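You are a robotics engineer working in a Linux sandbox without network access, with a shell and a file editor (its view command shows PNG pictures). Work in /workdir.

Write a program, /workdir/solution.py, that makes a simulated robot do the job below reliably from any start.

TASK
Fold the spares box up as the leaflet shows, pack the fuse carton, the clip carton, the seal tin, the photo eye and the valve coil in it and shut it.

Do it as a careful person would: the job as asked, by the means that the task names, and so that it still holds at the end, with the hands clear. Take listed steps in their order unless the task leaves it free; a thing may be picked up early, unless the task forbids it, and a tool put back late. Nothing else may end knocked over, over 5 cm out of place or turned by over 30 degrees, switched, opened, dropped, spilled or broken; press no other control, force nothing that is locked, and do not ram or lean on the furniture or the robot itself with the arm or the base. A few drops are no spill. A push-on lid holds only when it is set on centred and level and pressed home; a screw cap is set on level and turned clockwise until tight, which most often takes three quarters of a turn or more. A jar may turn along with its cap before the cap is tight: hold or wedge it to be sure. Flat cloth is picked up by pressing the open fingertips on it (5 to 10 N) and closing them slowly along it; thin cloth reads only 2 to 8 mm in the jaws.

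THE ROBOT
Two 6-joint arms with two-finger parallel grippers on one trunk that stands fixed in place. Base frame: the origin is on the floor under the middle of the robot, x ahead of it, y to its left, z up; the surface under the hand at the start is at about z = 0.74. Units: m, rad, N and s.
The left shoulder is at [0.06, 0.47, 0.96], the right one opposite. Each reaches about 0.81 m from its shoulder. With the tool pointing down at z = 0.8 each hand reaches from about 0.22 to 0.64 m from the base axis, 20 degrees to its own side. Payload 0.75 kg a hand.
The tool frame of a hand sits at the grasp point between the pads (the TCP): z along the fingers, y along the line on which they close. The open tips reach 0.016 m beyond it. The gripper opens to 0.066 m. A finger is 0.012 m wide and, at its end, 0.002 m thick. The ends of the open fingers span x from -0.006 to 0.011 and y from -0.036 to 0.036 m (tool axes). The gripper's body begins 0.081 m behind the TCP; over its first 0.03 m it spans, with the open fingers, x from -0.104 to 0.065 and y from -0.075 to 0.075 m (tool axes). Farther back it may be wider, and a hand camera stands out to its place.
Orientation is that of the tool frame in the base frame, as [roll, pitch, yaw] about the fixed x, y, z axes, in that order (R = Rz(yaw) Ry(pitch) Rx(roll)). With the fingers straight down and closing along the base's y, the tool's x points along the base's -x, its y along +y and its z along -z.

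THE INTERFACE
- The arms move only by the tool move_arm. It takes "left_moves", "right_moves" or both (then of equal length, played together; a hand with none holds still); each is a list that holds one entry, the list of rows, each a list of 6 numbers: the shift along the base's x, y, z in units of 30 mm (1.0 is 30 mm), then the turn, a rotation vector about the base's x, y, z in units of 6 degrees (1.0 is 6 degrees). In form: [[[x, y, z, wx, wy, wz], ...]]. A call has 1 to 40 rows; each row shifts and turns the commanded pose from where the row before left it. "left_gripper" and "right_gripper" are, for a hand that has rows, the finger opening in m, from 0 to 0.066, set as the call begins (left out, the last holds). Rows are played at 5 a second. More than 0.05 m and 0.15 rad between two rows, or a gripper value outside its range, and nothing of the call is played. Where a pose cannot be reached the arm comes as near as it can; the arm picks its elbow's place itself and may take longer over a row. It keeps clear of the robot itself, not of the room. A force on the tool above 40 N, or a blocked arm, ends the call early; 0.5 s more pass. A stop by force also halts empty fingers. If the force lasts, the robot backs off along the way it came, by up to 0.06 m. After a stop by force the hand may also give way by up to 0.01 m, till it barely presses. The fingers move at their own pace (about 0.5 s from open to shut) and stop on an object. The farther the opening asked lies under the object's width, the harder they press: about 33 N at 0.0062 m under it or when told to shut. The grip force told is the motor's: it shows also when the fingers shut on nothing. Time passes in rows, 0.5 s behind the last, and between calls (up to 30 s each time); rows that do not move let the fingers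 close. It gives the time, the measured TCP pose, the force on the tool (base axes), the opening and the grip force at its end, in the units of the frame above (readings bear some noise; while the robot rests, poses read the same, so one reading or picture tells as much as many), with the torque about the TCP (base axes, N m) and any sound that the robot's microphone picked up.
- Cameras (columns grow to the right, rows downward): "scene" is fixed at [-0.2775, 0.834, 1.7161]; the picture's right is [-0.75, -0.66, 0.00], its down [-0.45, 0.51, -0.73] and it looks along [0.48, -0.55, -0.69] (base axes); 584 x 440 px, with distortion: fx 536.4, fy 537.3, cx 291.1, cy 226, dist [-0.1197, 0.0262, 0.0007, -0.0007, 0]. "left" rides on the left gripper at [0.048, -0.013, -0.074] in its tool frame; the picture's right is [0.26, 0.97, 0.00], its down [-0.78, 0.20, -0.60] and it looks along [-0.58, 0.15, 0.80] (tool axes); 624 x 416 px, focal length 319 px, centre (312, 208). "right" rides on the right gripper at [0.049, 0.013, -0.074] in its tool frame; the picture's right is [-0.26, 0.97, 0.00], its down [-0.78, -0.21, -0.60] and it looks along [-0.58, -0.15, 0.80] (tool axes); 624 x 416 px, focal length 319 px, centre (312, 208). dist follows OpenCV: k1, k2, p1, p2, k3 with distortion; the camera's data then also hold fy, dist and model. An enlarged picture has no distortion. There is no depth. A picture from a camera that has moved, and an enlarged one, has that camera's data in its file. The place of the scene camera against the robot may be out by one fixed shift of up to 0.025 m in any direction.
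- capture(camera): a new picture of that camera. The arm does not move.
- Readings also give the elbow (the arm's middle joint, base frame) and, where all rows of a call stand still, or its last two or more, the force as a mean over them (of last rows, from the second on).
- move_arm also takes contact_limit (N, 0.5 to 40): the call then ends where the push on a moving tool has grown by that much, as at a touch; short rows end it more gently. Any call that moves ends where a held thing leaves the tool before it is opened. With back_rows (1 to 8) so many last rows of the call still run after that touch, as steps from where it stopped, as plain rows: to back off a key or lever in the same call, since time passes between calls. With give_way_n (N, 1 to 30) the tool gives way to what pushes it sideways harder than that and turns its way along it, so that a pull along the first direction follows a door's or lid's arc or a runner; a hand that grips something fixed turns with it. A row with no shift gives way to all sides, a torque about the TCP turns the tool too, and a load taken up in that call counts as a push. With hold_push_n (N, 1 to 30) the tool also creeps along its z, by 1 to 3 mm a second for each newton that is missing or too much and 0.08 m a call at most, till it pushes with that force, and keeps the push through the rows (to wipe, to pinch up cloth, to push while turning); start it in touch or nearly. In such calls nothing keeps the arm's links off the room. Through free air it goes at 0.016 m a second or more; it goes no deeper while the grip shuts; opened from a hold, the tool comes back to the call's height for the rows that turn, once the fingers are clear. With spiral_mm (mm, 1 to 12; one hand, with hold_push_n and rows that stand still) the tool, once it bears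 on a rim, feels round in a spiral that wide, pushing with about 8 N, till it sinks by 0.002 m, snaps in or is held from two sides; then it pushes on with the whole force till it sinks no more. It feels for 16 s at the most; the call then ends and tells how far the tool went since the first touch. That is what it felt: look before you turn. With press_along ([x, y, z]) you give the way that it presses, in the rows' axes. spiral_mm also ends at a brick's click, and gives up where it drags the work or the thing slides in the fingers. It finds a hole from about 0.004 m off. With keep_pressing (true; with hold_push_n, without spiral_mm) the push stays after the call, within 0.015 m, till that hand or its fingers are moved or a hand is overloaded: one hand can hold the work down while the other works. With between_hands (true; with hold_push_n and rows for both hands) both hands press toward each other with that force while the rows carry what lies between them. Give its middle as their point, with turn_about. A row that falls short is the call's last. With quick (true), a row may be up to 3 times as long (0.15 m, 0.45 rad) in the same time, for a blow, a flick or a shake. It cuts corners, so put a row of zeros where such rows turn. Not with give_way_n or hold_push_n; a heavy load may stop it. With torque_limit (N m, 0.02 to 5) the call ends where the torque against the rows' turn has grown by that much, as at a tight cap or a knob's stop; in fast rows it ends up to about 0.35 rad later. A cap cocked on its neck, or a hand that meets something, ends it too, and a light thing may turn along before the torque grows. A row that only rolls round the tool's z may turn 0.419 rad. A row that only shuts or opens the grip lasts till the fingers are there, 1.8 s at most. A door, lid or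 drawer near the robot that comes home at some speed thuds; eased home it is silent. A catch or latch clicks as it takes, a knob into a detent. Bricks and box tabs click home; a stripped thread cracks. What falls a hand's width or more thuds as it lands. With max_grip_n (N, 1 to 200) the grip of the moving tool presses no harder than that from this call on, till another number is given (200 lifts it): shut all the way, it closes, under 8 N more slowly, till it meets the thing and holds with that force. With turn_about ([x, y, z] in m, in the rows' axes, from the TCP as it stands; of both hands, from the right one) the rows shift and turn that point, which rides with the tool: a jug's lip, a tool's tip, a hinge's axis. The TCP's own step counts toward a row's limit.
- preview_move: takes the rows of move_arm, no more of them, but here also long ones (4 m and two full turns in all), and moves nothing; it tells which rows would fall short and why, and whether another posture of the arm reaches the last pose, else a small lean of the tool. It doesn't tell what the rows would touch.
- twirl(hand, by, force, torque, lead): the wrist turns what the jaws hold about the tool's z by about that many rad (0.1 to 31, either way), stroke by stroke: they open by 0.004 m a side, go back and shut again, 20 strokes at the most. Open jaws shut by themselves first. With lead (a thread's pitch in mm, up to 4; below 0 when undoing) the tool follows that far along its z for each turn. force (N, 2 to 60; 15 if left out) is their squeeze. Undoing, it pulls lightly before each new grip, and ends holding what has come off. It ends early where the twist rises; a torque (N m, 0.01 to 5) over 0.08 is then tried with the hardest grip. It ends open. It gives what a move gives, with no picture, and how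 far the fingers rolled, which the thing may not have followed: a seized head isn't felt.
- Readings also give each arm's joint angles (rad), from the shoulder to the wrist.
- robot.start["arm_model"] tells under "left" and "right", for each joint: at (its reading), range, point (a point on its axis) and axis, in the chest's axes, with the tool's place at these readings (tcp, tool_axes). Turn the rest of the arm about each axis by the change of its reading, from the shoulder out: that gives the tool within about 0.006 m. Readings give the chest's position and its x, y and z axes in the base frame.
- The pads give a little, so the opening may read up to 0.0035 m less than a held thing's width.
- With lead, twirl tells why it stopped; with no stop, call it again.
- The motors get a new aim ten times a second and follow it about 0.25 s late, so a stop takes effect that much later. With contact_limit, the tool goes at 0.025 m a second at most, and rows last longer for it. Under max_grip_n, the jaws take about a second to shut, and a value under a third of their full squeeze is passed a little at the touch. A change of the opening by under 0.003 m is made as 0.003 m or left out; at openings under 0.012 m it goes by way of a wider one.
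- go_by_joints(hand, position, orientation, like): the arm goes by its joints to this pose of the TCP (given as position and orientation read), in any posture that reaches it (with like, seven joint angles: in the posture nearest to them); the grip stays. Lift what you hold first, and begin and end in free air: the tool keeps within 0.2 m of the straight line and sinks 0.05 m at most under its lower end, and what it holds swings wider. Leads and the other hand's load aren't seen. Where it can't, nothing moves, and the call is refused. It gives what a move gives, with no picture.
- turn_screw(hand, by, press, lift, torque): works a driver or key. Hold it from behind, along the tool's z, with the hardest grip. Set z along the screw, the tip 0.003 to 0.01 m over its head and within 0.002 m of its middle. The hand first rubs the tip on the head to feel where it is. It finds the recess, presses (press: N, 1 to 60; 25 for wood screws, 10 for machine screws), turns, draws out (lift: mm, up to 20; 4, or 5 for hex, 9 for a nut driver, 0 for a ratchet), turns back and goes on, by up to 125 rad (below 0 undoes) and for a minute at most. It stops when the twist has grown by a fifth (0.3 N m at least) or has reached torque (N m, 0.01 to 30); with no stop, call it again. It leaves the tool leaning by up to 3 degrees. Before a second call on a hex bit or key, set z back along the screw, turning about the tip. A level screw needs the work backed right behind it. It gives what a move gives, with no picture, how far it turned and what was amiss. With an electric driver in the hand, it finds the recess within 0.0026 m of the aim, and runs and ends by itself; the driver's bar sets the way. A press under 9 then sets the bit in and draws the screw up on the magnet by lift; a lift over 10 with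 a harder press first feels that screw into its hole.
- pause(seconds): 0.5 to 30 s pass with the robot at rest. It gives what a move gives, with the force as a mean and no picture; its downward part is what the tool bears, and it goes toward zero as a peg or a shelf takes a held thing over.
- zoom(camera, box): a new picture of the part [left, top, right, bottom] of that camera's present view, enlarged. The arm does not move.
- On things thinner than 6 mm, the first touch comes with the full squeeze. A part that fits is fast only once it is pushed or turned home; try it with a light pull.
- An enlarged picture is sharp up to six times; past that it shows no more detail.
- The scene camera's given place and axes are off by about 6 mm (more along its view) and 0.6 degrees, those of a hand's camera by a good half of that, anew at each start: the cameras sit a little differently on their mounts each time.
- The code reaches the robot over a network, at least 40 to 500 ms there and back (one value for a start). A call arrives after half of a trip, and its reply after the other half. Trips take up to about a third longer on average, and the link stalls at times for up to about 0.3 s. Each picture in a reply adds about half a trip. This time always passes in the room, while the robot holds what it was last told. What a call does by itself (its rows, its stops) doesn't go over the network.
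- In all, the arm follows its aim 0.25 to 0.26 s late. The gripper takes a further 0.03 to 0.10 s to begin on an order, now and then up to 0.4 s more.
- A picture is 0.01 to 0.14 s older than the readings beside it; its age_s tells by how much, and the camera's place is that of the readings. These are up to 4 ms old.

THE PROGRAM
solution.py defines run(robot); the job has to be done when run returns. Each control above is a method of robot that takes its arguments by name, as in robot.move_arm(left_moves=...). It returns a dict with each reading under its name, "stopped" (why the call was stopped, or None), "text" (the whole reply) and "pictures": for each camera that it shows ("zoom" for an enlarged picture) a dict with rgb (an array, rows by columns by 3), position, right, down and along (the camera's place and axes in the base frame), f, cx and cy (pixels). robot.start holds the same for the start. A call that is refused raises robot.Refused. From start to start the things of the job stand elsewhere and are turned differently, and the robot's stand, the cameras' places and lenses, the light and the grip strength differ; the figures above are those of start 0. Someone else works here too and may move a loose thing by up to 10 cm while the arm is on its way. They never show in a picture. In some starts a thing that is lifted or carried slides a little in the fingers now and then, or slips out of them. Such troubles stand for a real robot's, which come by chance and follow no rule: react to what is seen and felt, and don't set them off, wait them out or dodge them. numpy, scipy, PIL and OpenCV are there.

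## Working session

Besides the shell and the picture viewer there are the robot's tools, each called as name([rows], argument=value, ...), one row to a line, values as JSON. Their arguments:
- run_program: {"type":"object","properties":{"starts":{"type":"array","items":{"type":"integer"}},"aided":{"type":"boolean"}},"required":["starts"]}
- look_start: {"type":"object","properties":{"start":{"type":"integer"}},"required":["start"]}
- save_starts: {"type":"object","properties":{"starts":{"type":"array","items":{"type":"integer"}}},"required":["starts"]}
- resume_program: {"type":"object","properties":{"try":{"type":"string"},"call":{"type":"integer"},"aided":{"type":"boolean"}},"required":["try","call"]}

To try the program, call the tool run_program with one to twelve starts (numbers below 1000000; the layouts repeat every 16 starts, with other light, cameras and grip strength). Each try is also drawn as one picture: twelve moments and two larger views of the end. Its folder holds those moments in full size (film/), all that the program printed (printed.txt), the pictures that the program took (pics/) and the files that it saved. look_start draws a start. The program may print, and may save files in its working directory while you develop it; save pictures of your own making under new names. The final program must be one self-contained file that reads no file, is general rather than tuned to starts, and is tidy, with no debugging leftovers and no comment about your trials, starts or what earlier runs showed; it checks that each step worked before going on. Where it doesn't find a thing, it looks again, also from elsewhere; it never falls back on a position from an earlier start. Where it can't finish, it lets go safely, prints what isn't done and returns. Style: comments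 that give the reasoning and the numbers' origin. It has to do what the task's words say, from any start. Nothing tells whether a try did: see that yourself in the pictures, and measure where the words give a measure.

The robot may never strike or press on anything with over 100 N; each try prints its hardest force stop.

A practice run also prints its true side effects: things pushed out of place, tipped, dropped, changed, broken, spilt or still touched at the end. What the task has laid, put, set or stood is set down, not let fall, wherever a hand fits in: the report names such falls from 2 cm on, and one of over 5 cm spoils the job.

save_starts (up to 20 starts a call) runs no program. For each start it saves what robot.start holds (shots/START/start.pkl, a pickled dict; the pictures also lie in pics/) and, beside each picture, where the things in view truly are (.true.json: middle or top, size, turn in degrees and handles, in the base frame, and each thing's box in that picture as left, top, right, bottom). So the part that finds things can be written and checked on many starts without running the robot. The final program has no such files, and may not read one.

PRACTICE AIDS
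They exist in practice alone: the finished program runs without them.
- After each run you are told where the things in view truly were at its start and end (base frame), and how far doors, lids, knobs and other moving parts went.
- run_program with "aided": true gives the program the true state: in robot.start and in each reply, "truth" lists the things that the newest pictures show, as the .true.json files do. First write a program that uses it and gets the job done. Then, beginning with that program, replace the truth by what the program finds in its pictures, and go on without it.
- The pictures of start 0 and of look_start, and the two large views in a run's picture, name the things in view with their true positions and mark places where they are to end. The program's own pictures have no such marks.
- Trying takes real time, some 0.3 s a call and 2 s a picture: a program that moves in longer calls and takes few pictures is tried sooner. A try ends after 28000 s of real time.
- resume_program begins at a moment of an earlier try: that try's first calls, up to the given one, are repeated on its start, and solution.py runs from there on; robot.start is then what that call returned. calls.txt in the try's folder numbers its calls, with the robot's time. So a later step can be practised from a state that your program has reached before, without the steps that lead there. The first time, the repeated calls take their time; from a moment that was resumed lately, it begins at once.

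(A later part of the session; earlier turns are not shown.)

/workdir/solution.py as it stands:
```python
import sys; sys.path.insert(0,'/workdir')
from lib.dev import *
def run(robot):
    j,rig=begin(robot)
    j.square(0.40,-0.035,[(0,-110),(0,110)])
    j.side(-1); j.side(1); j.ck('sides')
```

run_program(starts=[0,4,8,13], aided=true)

```text
start 0: the program ran to its end; ended at 313 s after 161 calls; force stops 0; side effects: kit carton is still touched; picture: runs/038_start0/film.png
truly, at the start (base frame, m): spares box middle [0.369, 0.076, 0.741], turned -27.0 degrees; fuse carton middle [0.448, -0.277, 0.75], turned 168.0 degrees; spares box inside top [0.37, 0.077, 0.743], turned -27.0 degrees; clip carton middle [0.494, 0.445, 0.75], turned -136.0 degrees; seal tin middle [0.476, -0.349, 0.749], turned 14.0 degrees; photo eye middle [0.54, -0.206, 0.75], turned -29.0 degrees; valve coil middle [0.296, 0.437, 0.751], turned -29.0 degrees; spares box back wall middle [0.418, 0.172, 0.741], turned to -0.0 degrees (shut 90.0, open 0.0); spares box left back ear middle [0.308, 0.228, 0.741], turned to 0.0 degrees (shut 90.0, open 0.0); spares box lid middle [0.465, 0.264, 0.741], turned to 0.0 degrees (shut 90.0, open 0.0); spares box left side middle [0.259, 0.132, 0.741], turned to 0.0 degrees (shut 90.0, open 0.0); spares box left lid wing middle [0.367, 0.318, 0.741], turned to 0.0 degrees (shut 90.0, open 0.0); spares box right back ear middle [0.527, 0.116, 0.741], turned to 0.0 degrees (shut 90.0, open 0.0); spares box inner wall middle [0.292, -0.073, 0.741], turned to -0.0 degrees (shut 90.0, open 0.0); spares box wall top middle [0.306, -0.047, 0.741], turned to -0.0 degrees (shut 90.0, open 0.0); spares box front wall middle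 [0.319, -0.02, 0.741], turned to -0.0 degrees (shut 90.0, open 0.0)
truly, at the end (base frame, m): spares box middle [0.362, -0.019, 0.741], turned -15.0 degrees; fuse carton middle [0.449, -0.28, 0.75], turned 171.0 degrees; spares box inside top [0.363, -0.018, 0.743], turned -15.0 degrees; clip carton middle [0.494, 0.445, 0.75], turned -136.0 degrees; seal tin middle [0.476, -0.349, 0.749], turned 14.0 degrees; photo eye middle [0.553, -0.226, 0.75], turned -29.0 degrees; valve coil middle [0.296, 0.437, 0.751], turned -29.0 degrees; spares box back wall middle [0.39, 0.085, 0.741], turned to 0.0 degrees (shut 90.0, open 0.0); spares box left back ear middle [0.288, 0.111, 0.767], turned to -13.5 degrees (shut 90.0, open 0.0); spares box right front ear middle [0.433, -0.149, 0.768], turned to -7.0 degrees (shut 90.0, open 0.0); spares box left side middle [0.267, 0.006, 0.768], turned to 86.0 degrees (shut 90.0, open 0.0); spares box right back ear middle [0.489, 0.058, 0.768], turned to -6.9 degrees (shut 90.0, open 0.0); spares box right side middle [0.457, -0.045, 0.768], turned to 85.2 degrees (shut 90.0, open 0.0); spares box lid middle [0.417, 0.185, 0.741], turned to -0.0 degrees (shut 90.0, open 0.0); spares box inner wall middle [0.318, -0.181, 0.742], turned to -0.0 degrees (shut 90.0, open 0.0); spares box wall top middle [0.326, -0.153, 0.742], turned to 0.1 degrees (shut 90.0, open 0.0)
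truly, parts that move: spares box back wall turns from 90 (shut) to 0 (open) degrees: -0 at the start, -0 to -0 on the way, 0 at the end; spares box left back ear turns from 90 (shut) to 0 (open) degrees: 0 at the start, -30.3 to 0 on the way, -13.5 at the end; spares box lid turns from 90 (shut) to 0 (open) degrees: 0 at the start, -0.1 to 0 on the way, -0 at the end; spares box left side turns from 90 (shut) to 0 (open) degrees: 0 at the start, 0 to 147.5 on the way, 86 at the end; spares box left lid wing turns from 90 (shut) to 0 (open) degrees: 0 at the start, 0 to 0 on the way, 0 at the end; spares box right back ear turns from 90 (shut) to 0 (open) degrees: 0 at the start, -20 to 0.1 on the way, -6.9 at the end; spares box inner wall turns from 90 (shut) to 0 (open) degrees: -0 at the start, -0 to -0 on the way, -0 at the end; spares box wall top turns from 90 (shut) to 0 (open) degrees: -0 at the start, -0 to 0.1 on the way, 0.1 at the end
calib 13 [57, 79, 117, 64, 63, 76, 51, 65, 47, 123, 55, 46, 72] [1.7 2.8 2.3 3.1 2.1 1.  1.7 1.4 2.2 1.1 1.2 1.2 2.8]
[ 0.3669  0.0749 -0.4759]
[  8.8   1.2  -1.6 -34.3   0.4  15.1  -2.1  -2.9  -3.6  -1.   -4.1  -3.8  -1.6   1.2   1.4  -5.7   7.4  -0. ]
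[  2.4  -1.2   3.1 -38.3  36.5   7.    2.7   3.3  -0.4  -2.2   2.8   1.1   0.3   1.8  -1.7   7.1   2.    4.4]
gauge [-1.8 -1.2 -2.1]
CKPT 038_start0 cal call 52 t None
square l [-25, 176, 105] w0/0 0 B=(395, -19, 742, -10, 0)
  holder margin 40 [ 2. 45.  4.] [ 0.54 55.44  4.81]
slid l [-2, 51, 4] w0/25 [-6, 8, 11] B=(410, -57, 741, -10, 0)
  holder margin 0 [15. 62.  4.] [ 0.48 25.7  62.5 ]
turn [65, 65, 64, 64, 63, 63, 63, 59] r [-140, -55, 28, -88, -55, 2] w59/11 [-8, -1, 28] sideL=34 B=(411, -57, 741, -10, 0)
over r [-63, -56, 27, 2, -55, 36] w66/1 [-12, -9, 18] sideL=143 fearL=-16 bearL=-16 B=(412, -57, 741, -9, 0)
eased r [-114, -55, 38, -48, -55, 48] w66/0 [4, 6, -2] sideL=86 fearL=-14 bearL=-14 B=(413, -57, 741, -9, 0)
slid l [9, 64, 4] w0/25 [0, 1, 6] B=(374, -12, 741, -8, 0)
  holder margin 9 [-5. 61.  4.] [ 0.43 23.18 53.17]
turn [61, 60, 60, 60, 49] r [87, -63, 2, 134, -63, 15] w49/0 [6, -1, 15] sideR=4 B=(370, -16, 741, -11, 0)
turn [63, 63, 63, 55, 51] r [90, -59, 2, 139, -59, 15] w51/15 [13, 7, 16] sideR=22 B=(365, -18, 741, -13, 0)
over r [0, -55, 34, 65, -56, 25] w66/0 [4, 0, 12] sideR=139 fearR=-8 bearR=-8 B=(362, -19, 741, -15, 0)
eased r [50, -56, 47, 116, -56, 38] w66/0 [-7, -5, 1] sideR=82 fearR=0 bearR=0
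over r [-2, -53, 36, 63, -54, 28] w66/0 [3, 0, 13] sideR=141 fearR=-12 bearR=-12
eased r [49, -56, 55, 114, -56, 46] w66/0 [-7, -6, 0] sideR=85 fearR=-7 bearR=-7
CKPT 038_start0 sides call 161 t 313.4

start 4: the program ran to its end; ended at 334 s after 160 calls; force stops 0; side effects: kit carton is still touched; picture: runs/038_start4/film.png
truly, at the start (base frame, m): spares box middle [0.411, 0.049, 0.741], turned -155.0 degrees; fuse carton middle [0.3, -0.329, 0.75], turned -172.0 degrees; spares box inside top [0.412, 0.048, 0.743], turned -155.0 degrees; clip carton middle [0.599, 0.202, 0.75], turned -163.0 degrees; seal tin middle [0.333, -0.481, 0.749], turned 68.0 degrees; photo eye middle [0.373, -0.324, 0.75], turned 76.0 degrees; valve coil middle [0.391, 0.302, 0.751], turned -29.0 degrees; spares box right lid wing middle [0.399, -0.193, 0.741], turned to 0.0 degrees (shut 90.0, open 0.0); spares box lid flap middle [0.541, -0.232, 0.741], turned to 0.0 degrees (shut 90.0, open 0.0); spares box lid middle [0.5, -0.142, 0.741], turned to 0.0 degrees (shut 90.0, open 0.0); spares box right back ear middle [0.345, -0.1, 0.741], turned to 0.0 degrees (shut 90.0, open 0.0); spares box right front ear middle [0.254, 0.095, 0.741], turned to -0.0 degrees (shut 90.0, open 0.0); spares box back wall middle [0.457, -0.049, 0.741], turned to -0.0 degrees (shut 90.0, open 0.0); spares box right side middle [0.299, -0.002, 0.741], turned to 0.0 degrees (shut 90.0, open 0.0); spares box front wall middle [0.366, 0.148, 0.741], turned to -0.0 degrees (shut 90.0, open 0.0); spares box wall top middle [0.353, 0.175, 0.741], turned to -0.0 degrees (shut 90.0, open 0.0)
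truly, at the end (base frame, m): spares box middle [0.364, 0.016, 0.741], turned -168.0 degrees; fuse carton middle [0.3, -0.329, 0.75], turned -172.0 degrees; spares box inside top [0.364, 0.014, 0.743], turned -168.0 degrees; clip carton middle [0.599, 0.202, 0.75], turned -163.0 degrees; seal tin middle [0.333, -0.481, 0.749], turned 68.0 degrees; photo eye middle [0.366, -0.343, 0.75], turned 97.0 degrees; valve coil middle [0.391, 0.302, 0.751], turned -29.0 degrees; spares box back wall middle [0.386, -0.09, 0.742], turned to 0.0 degrees (shut 90.0, open 0.0); spares box right back ear middle [0.284, -0.111, 0.767], turned to -12.2 degrees (shut 90.0, open 0.0); spares box right side middle [0.268, -0.005, 0.768], turned to 85.6 degrees (shut 90.0, open 0.0); spares box left back ear middle [0.488, -0.067, 0.768], turned to -11.7 degrees (shut 90.0, open 0.0); spares box left side middle [0.46, 0.036, 0.768], turned to 86.8 degrees (shut 90.0, open 0.0); spares box lid middle [0.408, -0.191, 0.742], turned to -0.0 degrees (shut 90.0, open 0.0); spares box inner wall middle [0.329, 0.18, 0.742], turned to -0.0 degrees (shut 90.0, open 0.0); spares box wall top middle [0.335, 0.151, 0.742], turned to 0.1 degrees (shut 90.0, open 0.0); spares box front wall middle [0.342, 0.122, 0.742], turned to 0.0 degrees (shut 90.0, open 0.0)
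truly, parts that move: spares box right lid wing turns from 90 (shut) to 0 (open) degrees: 0 at the start, 0 to 0 on the way, 0 at the end; spares box lid flap turns from 90 (shut) to 0 (open) degrees: 0 at the start, 0 to 0 on the way, 0 at the end; spares box lid turns from 90 (shut) to 0 (open) degrees: 0 at the start, 0 to 0 on the way, -0 at the end; spares box right back ear turns from 90 (shut) to 0 (open) degrees: 0 at the start, -27.9 to 0 on the way, -12.2 at the end; spares box right front ear turns from 90 (shut) to 0 (open) degrees: -0 at the start, -27.9 to -0 on the way, -12.2 at the end; spares box back wall turns from 90 (shut) to 0 (open) degrees: -0 at the start, -0 to -0 on the way, 0 at the end; spares box right side turns from 90 (shut) to 0 (open) degrees: 0 at the start, 0 to 146.7 on the way, 85.6 at the end; spares box front wall turns from 90 (shut) to 0 (open) degrees: -0 at the start, -0 to 0.1 on the way, 0 at the end
calib 16 [109, 35, 39, 46, 97, 63, 85, 86, 58, 62, 95, 69, 78, 93, 116, 44] [0.9 0.9 1.9 1.4 1.4 1.4 1.5 1.4 3.8 3.2 1.8 4.7 1.9 1.9 1.9 2.7]
[ 0.4119  0.0497 -2.7069]
[  9.8   0.7  -5.  -51.1   2.8 -12.   -1.3  -2.   -0.9   3.4  -0.3  -4.2  -3.1  -1.9   3.5  -1.4  -5.7   1.6]
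[  5.8  -5.1  -4.7 -26.8  12.5   5.8   1.    1.9  -1.2  -1.2   3.9   2.5  -5.4  -3.3  -2.8  -3.9   2.7   6.3]
gauge [0.5 0.3 2.4]
CKPT 038_start4 cal call 52 t None
square r [-39, 180, 104] w0/0 0 B=(408, 30, 742, -170, 0)
  holder margin 38 [ 2. 51.  3.] [ 0.55 55.58  0.01]
slid r [-2, 51, 4] w0/20 [-2, -4, 16] B=(411, 58, 741, -171, 0)
  holder margin 0 [15. 62.  4.] [  0.49  25.84 -61.87]
turn [65, 65, 65, 64, 64, 63, 63, 58] l [-86, -57, 3, -138, -56, 29] w58/12 [-8, 4, 28] sideR=34 B=(412, 59, 741, -171, 0)
over l [3, -54, 37, -62, -55, 28] w66/0 [-13, 11, 16] sideR=143 fearR=-15 bearR=-14 B=(414, 59, 741, -171, 0)
eased l [-50, -54, 48, -115, -55, 39] w66/0 [4, -6, -2] sideR=86 fearR=-12 bearR=-12
slid r [8, 63, 4] w0/19 [2, 2, 5] B=(373, 12, 741, -173, 0)
  holder margin 7 [-5. 62.  4.] [  0.43  22.35 -55.4 ]
turn [64, 64, 64, 63, 47] l [130, -53, 16, 84, -53, 4] w47/0 [4, 0, 18] sideL=3 B=(371, 13, 741, -172, 0)
turn [59, 58, 58, 58, 58, 57, 57, 50] l [135, -60, 27, 91, -60, 4] w50/9 [11, -4, 19] sideL=33 B=(366, 15, 741, -169, 0)
over l [65, -54, 30, 0, -53, 39] w66/0 [4, 1, 15] sideL=140 bearL=-8 B=(364, 16, 741, -168, 0)
eased l [114, -55, 40, 49, -55, 50] w66/0 [-8, 6, 1] sideL=84 bearL=-5
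over l [63, -53, 29, -2, -53, 37] w66/0 [4, -1, 15] sideL=144 bearL=-18
eased l [114, -56, 43, 49, -56, 52] w66/0 [-7, 6, 0] sideL=87 bearL=-12
CKPT 038_start4 sides call 160 t 333.7

start 8: the program ran to its end; ended at 332 s after 165 calls; force stops 1, the hardest at 40 N; side effects: kit carton is still touched; picture: runs/038_start8/film.png
truly, at the start (base frame, m): spares box middle [0.398, -0.128, 0.741], turned 33.0 degrees; fuse carton middle [0.519, -0.382, 0.75], turned -179.0 degrees; clip carton middle [0.431, 0.3, 0.75], turned -23.0 degrees; seal tin middle [0.404, -0.389, 0.749], turned 163.0 degrees; photo eye middle [0.282, -0.557, 0.75], turned -131.0 degrees; valve coil middle [0.247, 0.211, 0.751], turned 90.0 degrees; spares box lid middle [0.284, 0.05, 0.741], turned to 0.0 degrees (shut 90.0, open 0.0); spares box back wall middle [0.34, -0.037, 0.741], turned to -0.0 degrees (shut 90.0, open 0.0); spares box left lid wing middle [0.188, -0.008, 0.741], turned to 0.0 degrees (shut 90.0, open 0.0); spares box left back ear middle [0.237, -0.104, 0.741], turned to 0.0 degrees (shut 90.0, open 0.0); spares box lid flap middle [0.231, 0.133, 0.741], turned to 0.0 degrees (shut 90.0, open 0.0); spares box right lid wing middle [0.377, 0.113, 0.741], turned to 0.0 degrees (shut 90.0, open 0.0); spares box right back ear middle [0.444, 0.029, 0.741], turned to 0.0 degrees (shut 90.0, open 0.0); spares box left side middle [0.295, -0.195, 0.741], turned to 0.0 degrees (shut 90.0, open 0.0); spares box right side middle [0.502, -0.062, 0.741], turned to 0.0 degrees (shut 90.0, open 0.0); spares box left front ear middle [0.353, -0.285, 0.741], turned to -0.0 degrees (shut 90.0, open 0.0)
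truly, at the end (base frame, m): spares box middle [0.346, -0.091, 0.741], turned 12.0 degrees; fuse carton middle [0.519, -0.382, 0.75], turned -179.0 degrees; spares box inside top [0.345, -0.089, 0.743], turned 12.0 degrees; clip carton middle [0.431, 0.306, 0.75], turned -19.0 degrees; seal tin middle [0.404, -0.389, 0.749], turned 163.0 degrees; photo eye middle [0.282, -0.557, 0.75], turned -131.0 degrees; valve coil middle [0.218, 0.309, 0.751], turned 108.0 degrees; spares box back wall middle [0.322, 0.015, 0.741], turned to 0.0 degrees (shut 90.0, open 0.0); spares box left back ear middle [0.22, -0.009, 0.767], turned to -11.7 degrees (shut 90.0, open 0.0); spares box right front ear middle [0.469, -0.174, 0.768], turned to -8.2 degrees (shut 90.0, open 0.0); spares box right back ear middle [0.423, 0.036, 0.768], turned to -8.2 degrees (shut 90.0, open 0.0); spares box left side middle [0.249, -0.112, 0.768], turned to 85.2 degrees (shut 90.0, open 0.0); spares box right side middle [0.442, -0.07, 0.768], turned to 85.5 degrees (shut 90.0, open 0.0); spares box wall top middle [0.375, -0.226, 0.742], turned to 0.1 degrees (shut 90.0, open 0.0); spares box inner wall middle [0.382, -0.255, 0.742], turned to -0.0 degrees (shut 90.0, open 0.0); spares box lid middle [0.3, 0.115, 0.742], turned to -0.0 degrees (shut 90.0, open 0.0)
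truly, parts that move: spares box lid turns from 90 (shut) to 0 (open) degrees: 0 at the start, -0.1 to 0.1 on the way, -0 at the end; spares box back wall turns from 90 (shut) to 0 (open) degrees: -0 at the start, -0.1 to 0.1 on the way, 0 at the end; spares box left lid wing turns from 90 (shut) to 0 (open) degrees: 0 at the start, 0 to 0 on the way, 0 at the end; spares box left back ear turns from 90 (shut) to 0 (open) degrees: 0 at the start, -27.8 to 0 on the way, -11.7 at the end; spares box lid flap turns from 90 (shut) to 0 (open) degrees: 0 at the start, 0 to 0 on the way, -0 at the end; spares box right lid wing turns from 90 (shut) to 0 (open) degrees: 0 at the start, 0 to 0.1 on the way, 0.1 at the end; spares box right back ear turns from 90 (shut) to 0 (open) degrees: 0 at the start, -22.4 to 0.1 on the way, -8.2 at the end; spares box left side turns from 90 (shut) to 0 (open) degrees: 0 at the start, 0 to 146.3 on the way, 85.2 at the end
calib 15 [76, 91, 79, 68, 56, 40, 95, 72, 79, 35, 56, 83, 69, 41, 76] [1.4 2.6 2.7 2.9 1.1 1.6 1.2 1.5 1.  1.3 1.3 1.8 1.6 1.2 1.7]
[ 0.3967 -0.1306  0.5635]
[ 13.9   1.    5.5 -46.4 -40.8   7.7  -2.9  -2.1  -0.5  -0.4  -0.7  -5.7  -1.9  -1.2  -3.4  -4.2   5.3   1.2]
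[  5.8  -8.7   4.2 -45.6  36.4 -62.9   3.5   3.   -4.1  -6.4  -1.6   2.5  -3.1   1.8  -5.2   3.3  13.1  -1.4]
gauge [-1.5 -2.6 -7.1]
CKPT 038_start8 cal call 52 t None
square l [66, 207, 104] w0/0 0 B=(400, -60, 742, 17, 0)
  holder margin 34 [-1. 45.  4.] [ 0.54 48.35 11.05]
slid l [-2, 54, 3] w0/26 [1, -1, 5] B=(389, -10, 741, 18, 0)
  holder margin 3 [ 5. 61.  4.] [ 0.43 22.3  54.64]
turn [65, 65, 65, 64, 64, 64, 63, 62] r [-137, -59, 29, -83, -60, 2] w60/12 [-5, -6, 28] sideL=34 B=(390, -11, 741, 18, 0)
over r [-62, -56, 26, 3, -55, 35] w66/0 [-9, -10, 14] sideL=142 fearL=-12 bearL=-12 B=(392, -11, 741, 19, 0)
eased r [-115, -54, 38, -49, -54, 47] w66/0 [4, 6, -2] sideL=86 B=(393, -11, 741, 19, 0)
slid l [10, 65, 3] w0/26 [0, 5, 17] sideL=85 B=(361, -78, 741, 20, 0)
  holder margin 7 [-5. 63.  4.] [  0.47  25.41 -44.35]
turn [50, 46, 46, 46, 46, 46, 46, 45] r [84, -55, 2, 123, -55, 24] w45/0 [9, 6, 14] B=(356, -84, 741, 18, 0)
STOPPED stopped in row 2 (left hand): the force on the tool passed its limit at 40 N (the readings are from after the stop); the commanded pose is now the measured one
  idle [-0.3, 1.5, 0.1] [-3.6, 2.9, 24.0]
turn [56, 56, 55, 55, 55, 46, 45, 44] r [88, -57, 2, 127, -58, 24] w44/0 [9, 6, 13] sideR=6 B=(349, -88, 741, 15, 0)
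over r [-2, -55, 39, 63, -56, 30] w66/0 [8, 4, 3] sideR=135 fearR=-1 bearR=-1 B=(346, -91, 741, 13, 0)
eased r [51, -57, 50, 116, -57, 41] w66/0 [-7, -6, 2] sideR=79
over r [-3, -54, 37, 63, -55, 30] w66/0 [6, 3, 13] sideR=141 fearR=-11 bearR=-11 B=(346, -91, 741, 12, 0)
eased r [46, -56, 53, 111, -56, 44] w66/0 [-7, -5, 1] sideR=86 fearR=-8 bearR=-8
CKPT 038_start8 sides call 165 t 332.4

start 13: the program ran to its end; ended at 303 s after 143 calls; force stops 0; side effects: kit carton is still touched; picture: runs/038_start13/film.png
truly, at the start (base frame, m): spares box middle [0.462, -0.147, 0.741], turned 5.0 degrees; fuse carton middle [0.612, -0.529, 0.75], turned 93.0 degrees; spares box inside top [0.462, -0.145, 0.743], turned 5.0 degrees; clip carton middle [0.483, 0.383, 0.75], turned 167.0 degrees; seal tin middle [0.392, -0.496, 0.749], turned 144.0 degrees; photo eye middle [0.585, -0.427, 0.75], turned 141.0 degrees; valve coil middle [0.579, 0.172, 0.751], turned 131.0 degrees; spares box left front ear middle [0.348, -0.265, 0.741], turned to -0.0 degrees (shut 90.0, open 0.0); spares box left lid wing middle [0.331, 0.057, 0.741], turned to 0.0 degrees (shut 90.0, open 0.0); spares box wall top middle [0.474, -0.285, 0.741], turned to -0.0 degrees (shut 90.0, open 0.0); spares box inner wall middle [0.476, -0.314, 0.741], turned to -0.0 degrees (shut 90.0, open 0.0); spares box left back ear middle [0.33, -0.05, 0.741], turned to 0.0 degrees (shut 90.0, open 0.0); spares box front wall middle [0.471, -0.255, 0.741], turned to -0.0 degrees (shut 90.0, open 0.0); spares box lid middle [0.444, 0.064, 0.741], turned to 0.0 degrees (shut 90.0, open 0.0); spares box back wall middle [0.452, -0.039, 0.741], turned to -0.0 degrees (shut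 90.0, open 0.0); spares box left side middle [0.339, -0.157, 0.741], turned to 0.0 degrees (shut 90.0, open 0.0)
truly, at the end (base frame, m): spares box middle [0.357, -0.051, 0.741], turned 0.0 degrees; fuse carton middle [0.612, -0.529, 0.75], turned 93.0 degrees; spares box inside top [0.357, -0.05, 0.743], turned 0.0 degrees; clip carton middle [0.483, 0.383, 0.75], turned 167.0 degrees; seal tin middle [0.392, -0.496, 0.749], turned 144.0 degrees; photo eye middle [0.585, -0.427, 0.75], turned 141.0 degrees; valve coil middle [0.579, 0.172, 0.751], turned 131.0 degrees; spares box back wall middle [0.356, 0.057, 0.741], turned to 0.0 degrees (shut 90.0, open 0.0); spares box left back ear middle [0.251, 0.055, 0.767], turned to -13.3 degrees (shut 90.0, open 0.0); spares box left side middle [0.258, -0.052, 0.768], turned to 86.2 degrees (shut 90.0, open 0.0); spares box right front ear middle [0.46, -0.158, 0.768], turned to -7.9 degrees (shut 90.0, open 0.0); spares box right back ear middle [0.459, 0.057, 0.768], turned to -7.9 degrees (shut 90.0, open 0.0); spares box right side middle [0.455, -0.051, 0.768], turned to 85.3 degrees (shut 90.0, open 0.0); spares box lid middle [0.355, 0.16, 0.742], turned to -0.0 degrees (shut 90.0, open 0.0); spares box inner wall middle [0.358, -0.219, 0.742], turned to -0.0 degrees (shut 90.0, open 0.0); spares box wall top middle [0.357, -0.19, 0.742], turned to 0.1 degrees (shut 90.0, open 0.0)
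truly, parts that move: spares box left front ear turns from 90 (shut) to 0 (open) degrees: -0 at the start, -0 to -0 on the way, 0 at the end; spares box left lid wing turns from 90 (shut) to 0 (open) degrees: 0 at the start, 0 to 0.1 on the way, 0.1 at the end; spares box wall top turns from 90 (shut) to 0 (open) degrees: -0 at the start, -0 to 0.1 on the way, 0.1 at the end; spares box inner wall turns from 90 (shut) to 0 (open) degrees: -0 at the start, -0 to -0 on the way, -0 at the end; spares box left back ear turns from 90 (shut) to 0 (open) degrees: 0 at the start, -29.8 to 0 on the way, -13.3 at the end; spares box front wall turns from 90 (shut) to 0 (open) degrees: -0 at the start, -0 to -0 on the way, -0 at the end; spares box lid turns from 90 (shut) to 0 (open) degrees: 0 at the start, 0 to 0.1 on the way, -0 at the end; spares box back wall turns from 90 (shut) to 0 (open) degrees: -0 at the start, -0 to -0 on the way, 0 at the end
calib 16 [74, 64, 71, 70, 107, 65, 66, 59, 71, 101, 97, 61, 89, 95, 81, 98] [3.  2.1 2.2 1.  2.3 2.3 3.6 3.8 1.6 1.8 3.  3.3 1.6 3.  3.4 5.1]
[ 0.456  -0.1456  0.087 ]
[  3.6   8.9  -2.5 -12.8  28.2 -15.8  -0.8   0.1  -2.7  -3.4  -9.7  -1.6   1.1   0.4   3.6   4.4  -0.3   5.4]
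[ -1.1  -4.    0.3   9.4  49.  -56.5   2.8  -0.5  -0.6   0.7   1.9  -0.5   0.2  -0.9  -2.4   5.3  11.4  -2.9]
gauge [-5.8  1.1  1.1]
CKPT 038_start13 cal call 52 t None
square l [5, 209, 103] w0/0 0 B=(415, -53, 742, 3, 0)
  holder margin 35 [ 0. 45.  4.] [ 0.54 48.98 10.93]
slid l [0, 51, 2] w0/25 [0, -1, 7] B=(402, -30, 741, 3, 0)
  holder margin 4 [14. 60.  5.] [ 0.45 24.27 73.51]
turn [66, 65, 65, 64, 64, 64, 63, 59] r [-140, -55, 28, -91, -56, 4] w55/12 [-8, -4, 27] sideL=32 B=(404, -31, 741, 3, 0)
over r [-62, -54, 25, 4, -54, 34] w66/1 [-12, -13, 19] sideL=143 bearL=-16 B=(408, -30, 741, 4, 0)
eased r [-114, -56, 38, -49, -56, 46] w66/0 [4, 6, -2] sideL=86 bearL=-13 B=(408, -29, 741, 4, 0)
slid l [9, 64, 3] w0/26 [4, -6, 5] B=(365, -47, 741, 5, 0)
  holder margin 6 [-5. 62.  4.] [ 0.45 20.87  0.26]
turn [60, 60, 60, 60, 59, 46] r [84, -57, 4, 127, -57, 19] w46/0 [3, 0, 21] sideR=5 B=(361, -48, 741, 3, 0)
over r [-4, -55, 39, 62, -55, 30] w66/0 [7, 3, 5] sideR=136 fearR=-2 bearR=-2 B=(357, -51, 741, 1, 0)
eased r [48, -55, 50, 113, -55, 42] w66/0 [-7, -5, 0] sideR=80 fearR=-1 bearR=-1 B=(357, -51, 741, 0, 0)
over r [0, -53, 38, 66, -53, 30] w66/0 [4, 1, 12] sideR=140 fearR=-9 bearR=-9
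eased r [48, -55, 53, 113, -55, 44] w66/0 [-6, -5, 1] sideR=85 fearR=-8 bearR=-8
CKPT 038_start13 sides call 143 t 302.9
```

```bash
cd /workdir && wc -l lib/*.py dev/*.py solution.py
```

```text
  127 lib/arm.py
   51 lib/boxm.py
   60 lib/calib.py
   34 lib/coll.py
   62 lib/dev.py
   47 lib/fit0.py
  211 lib/job.py
   42 lib/kin.py
   27 dev/fake.py
   26 dev/geom.py
   19 dev/rect.py
   11 dev/show.py
    9 dev/v1.py
   12 dev/v2.py
   35 dev/v3.py
   21 dev/v4.py
   18 dev/v5.py
   14 dev/v6.py
   11 dev/v7.py
    5 dev/v8.py
    6 solution.py
  848 total
```

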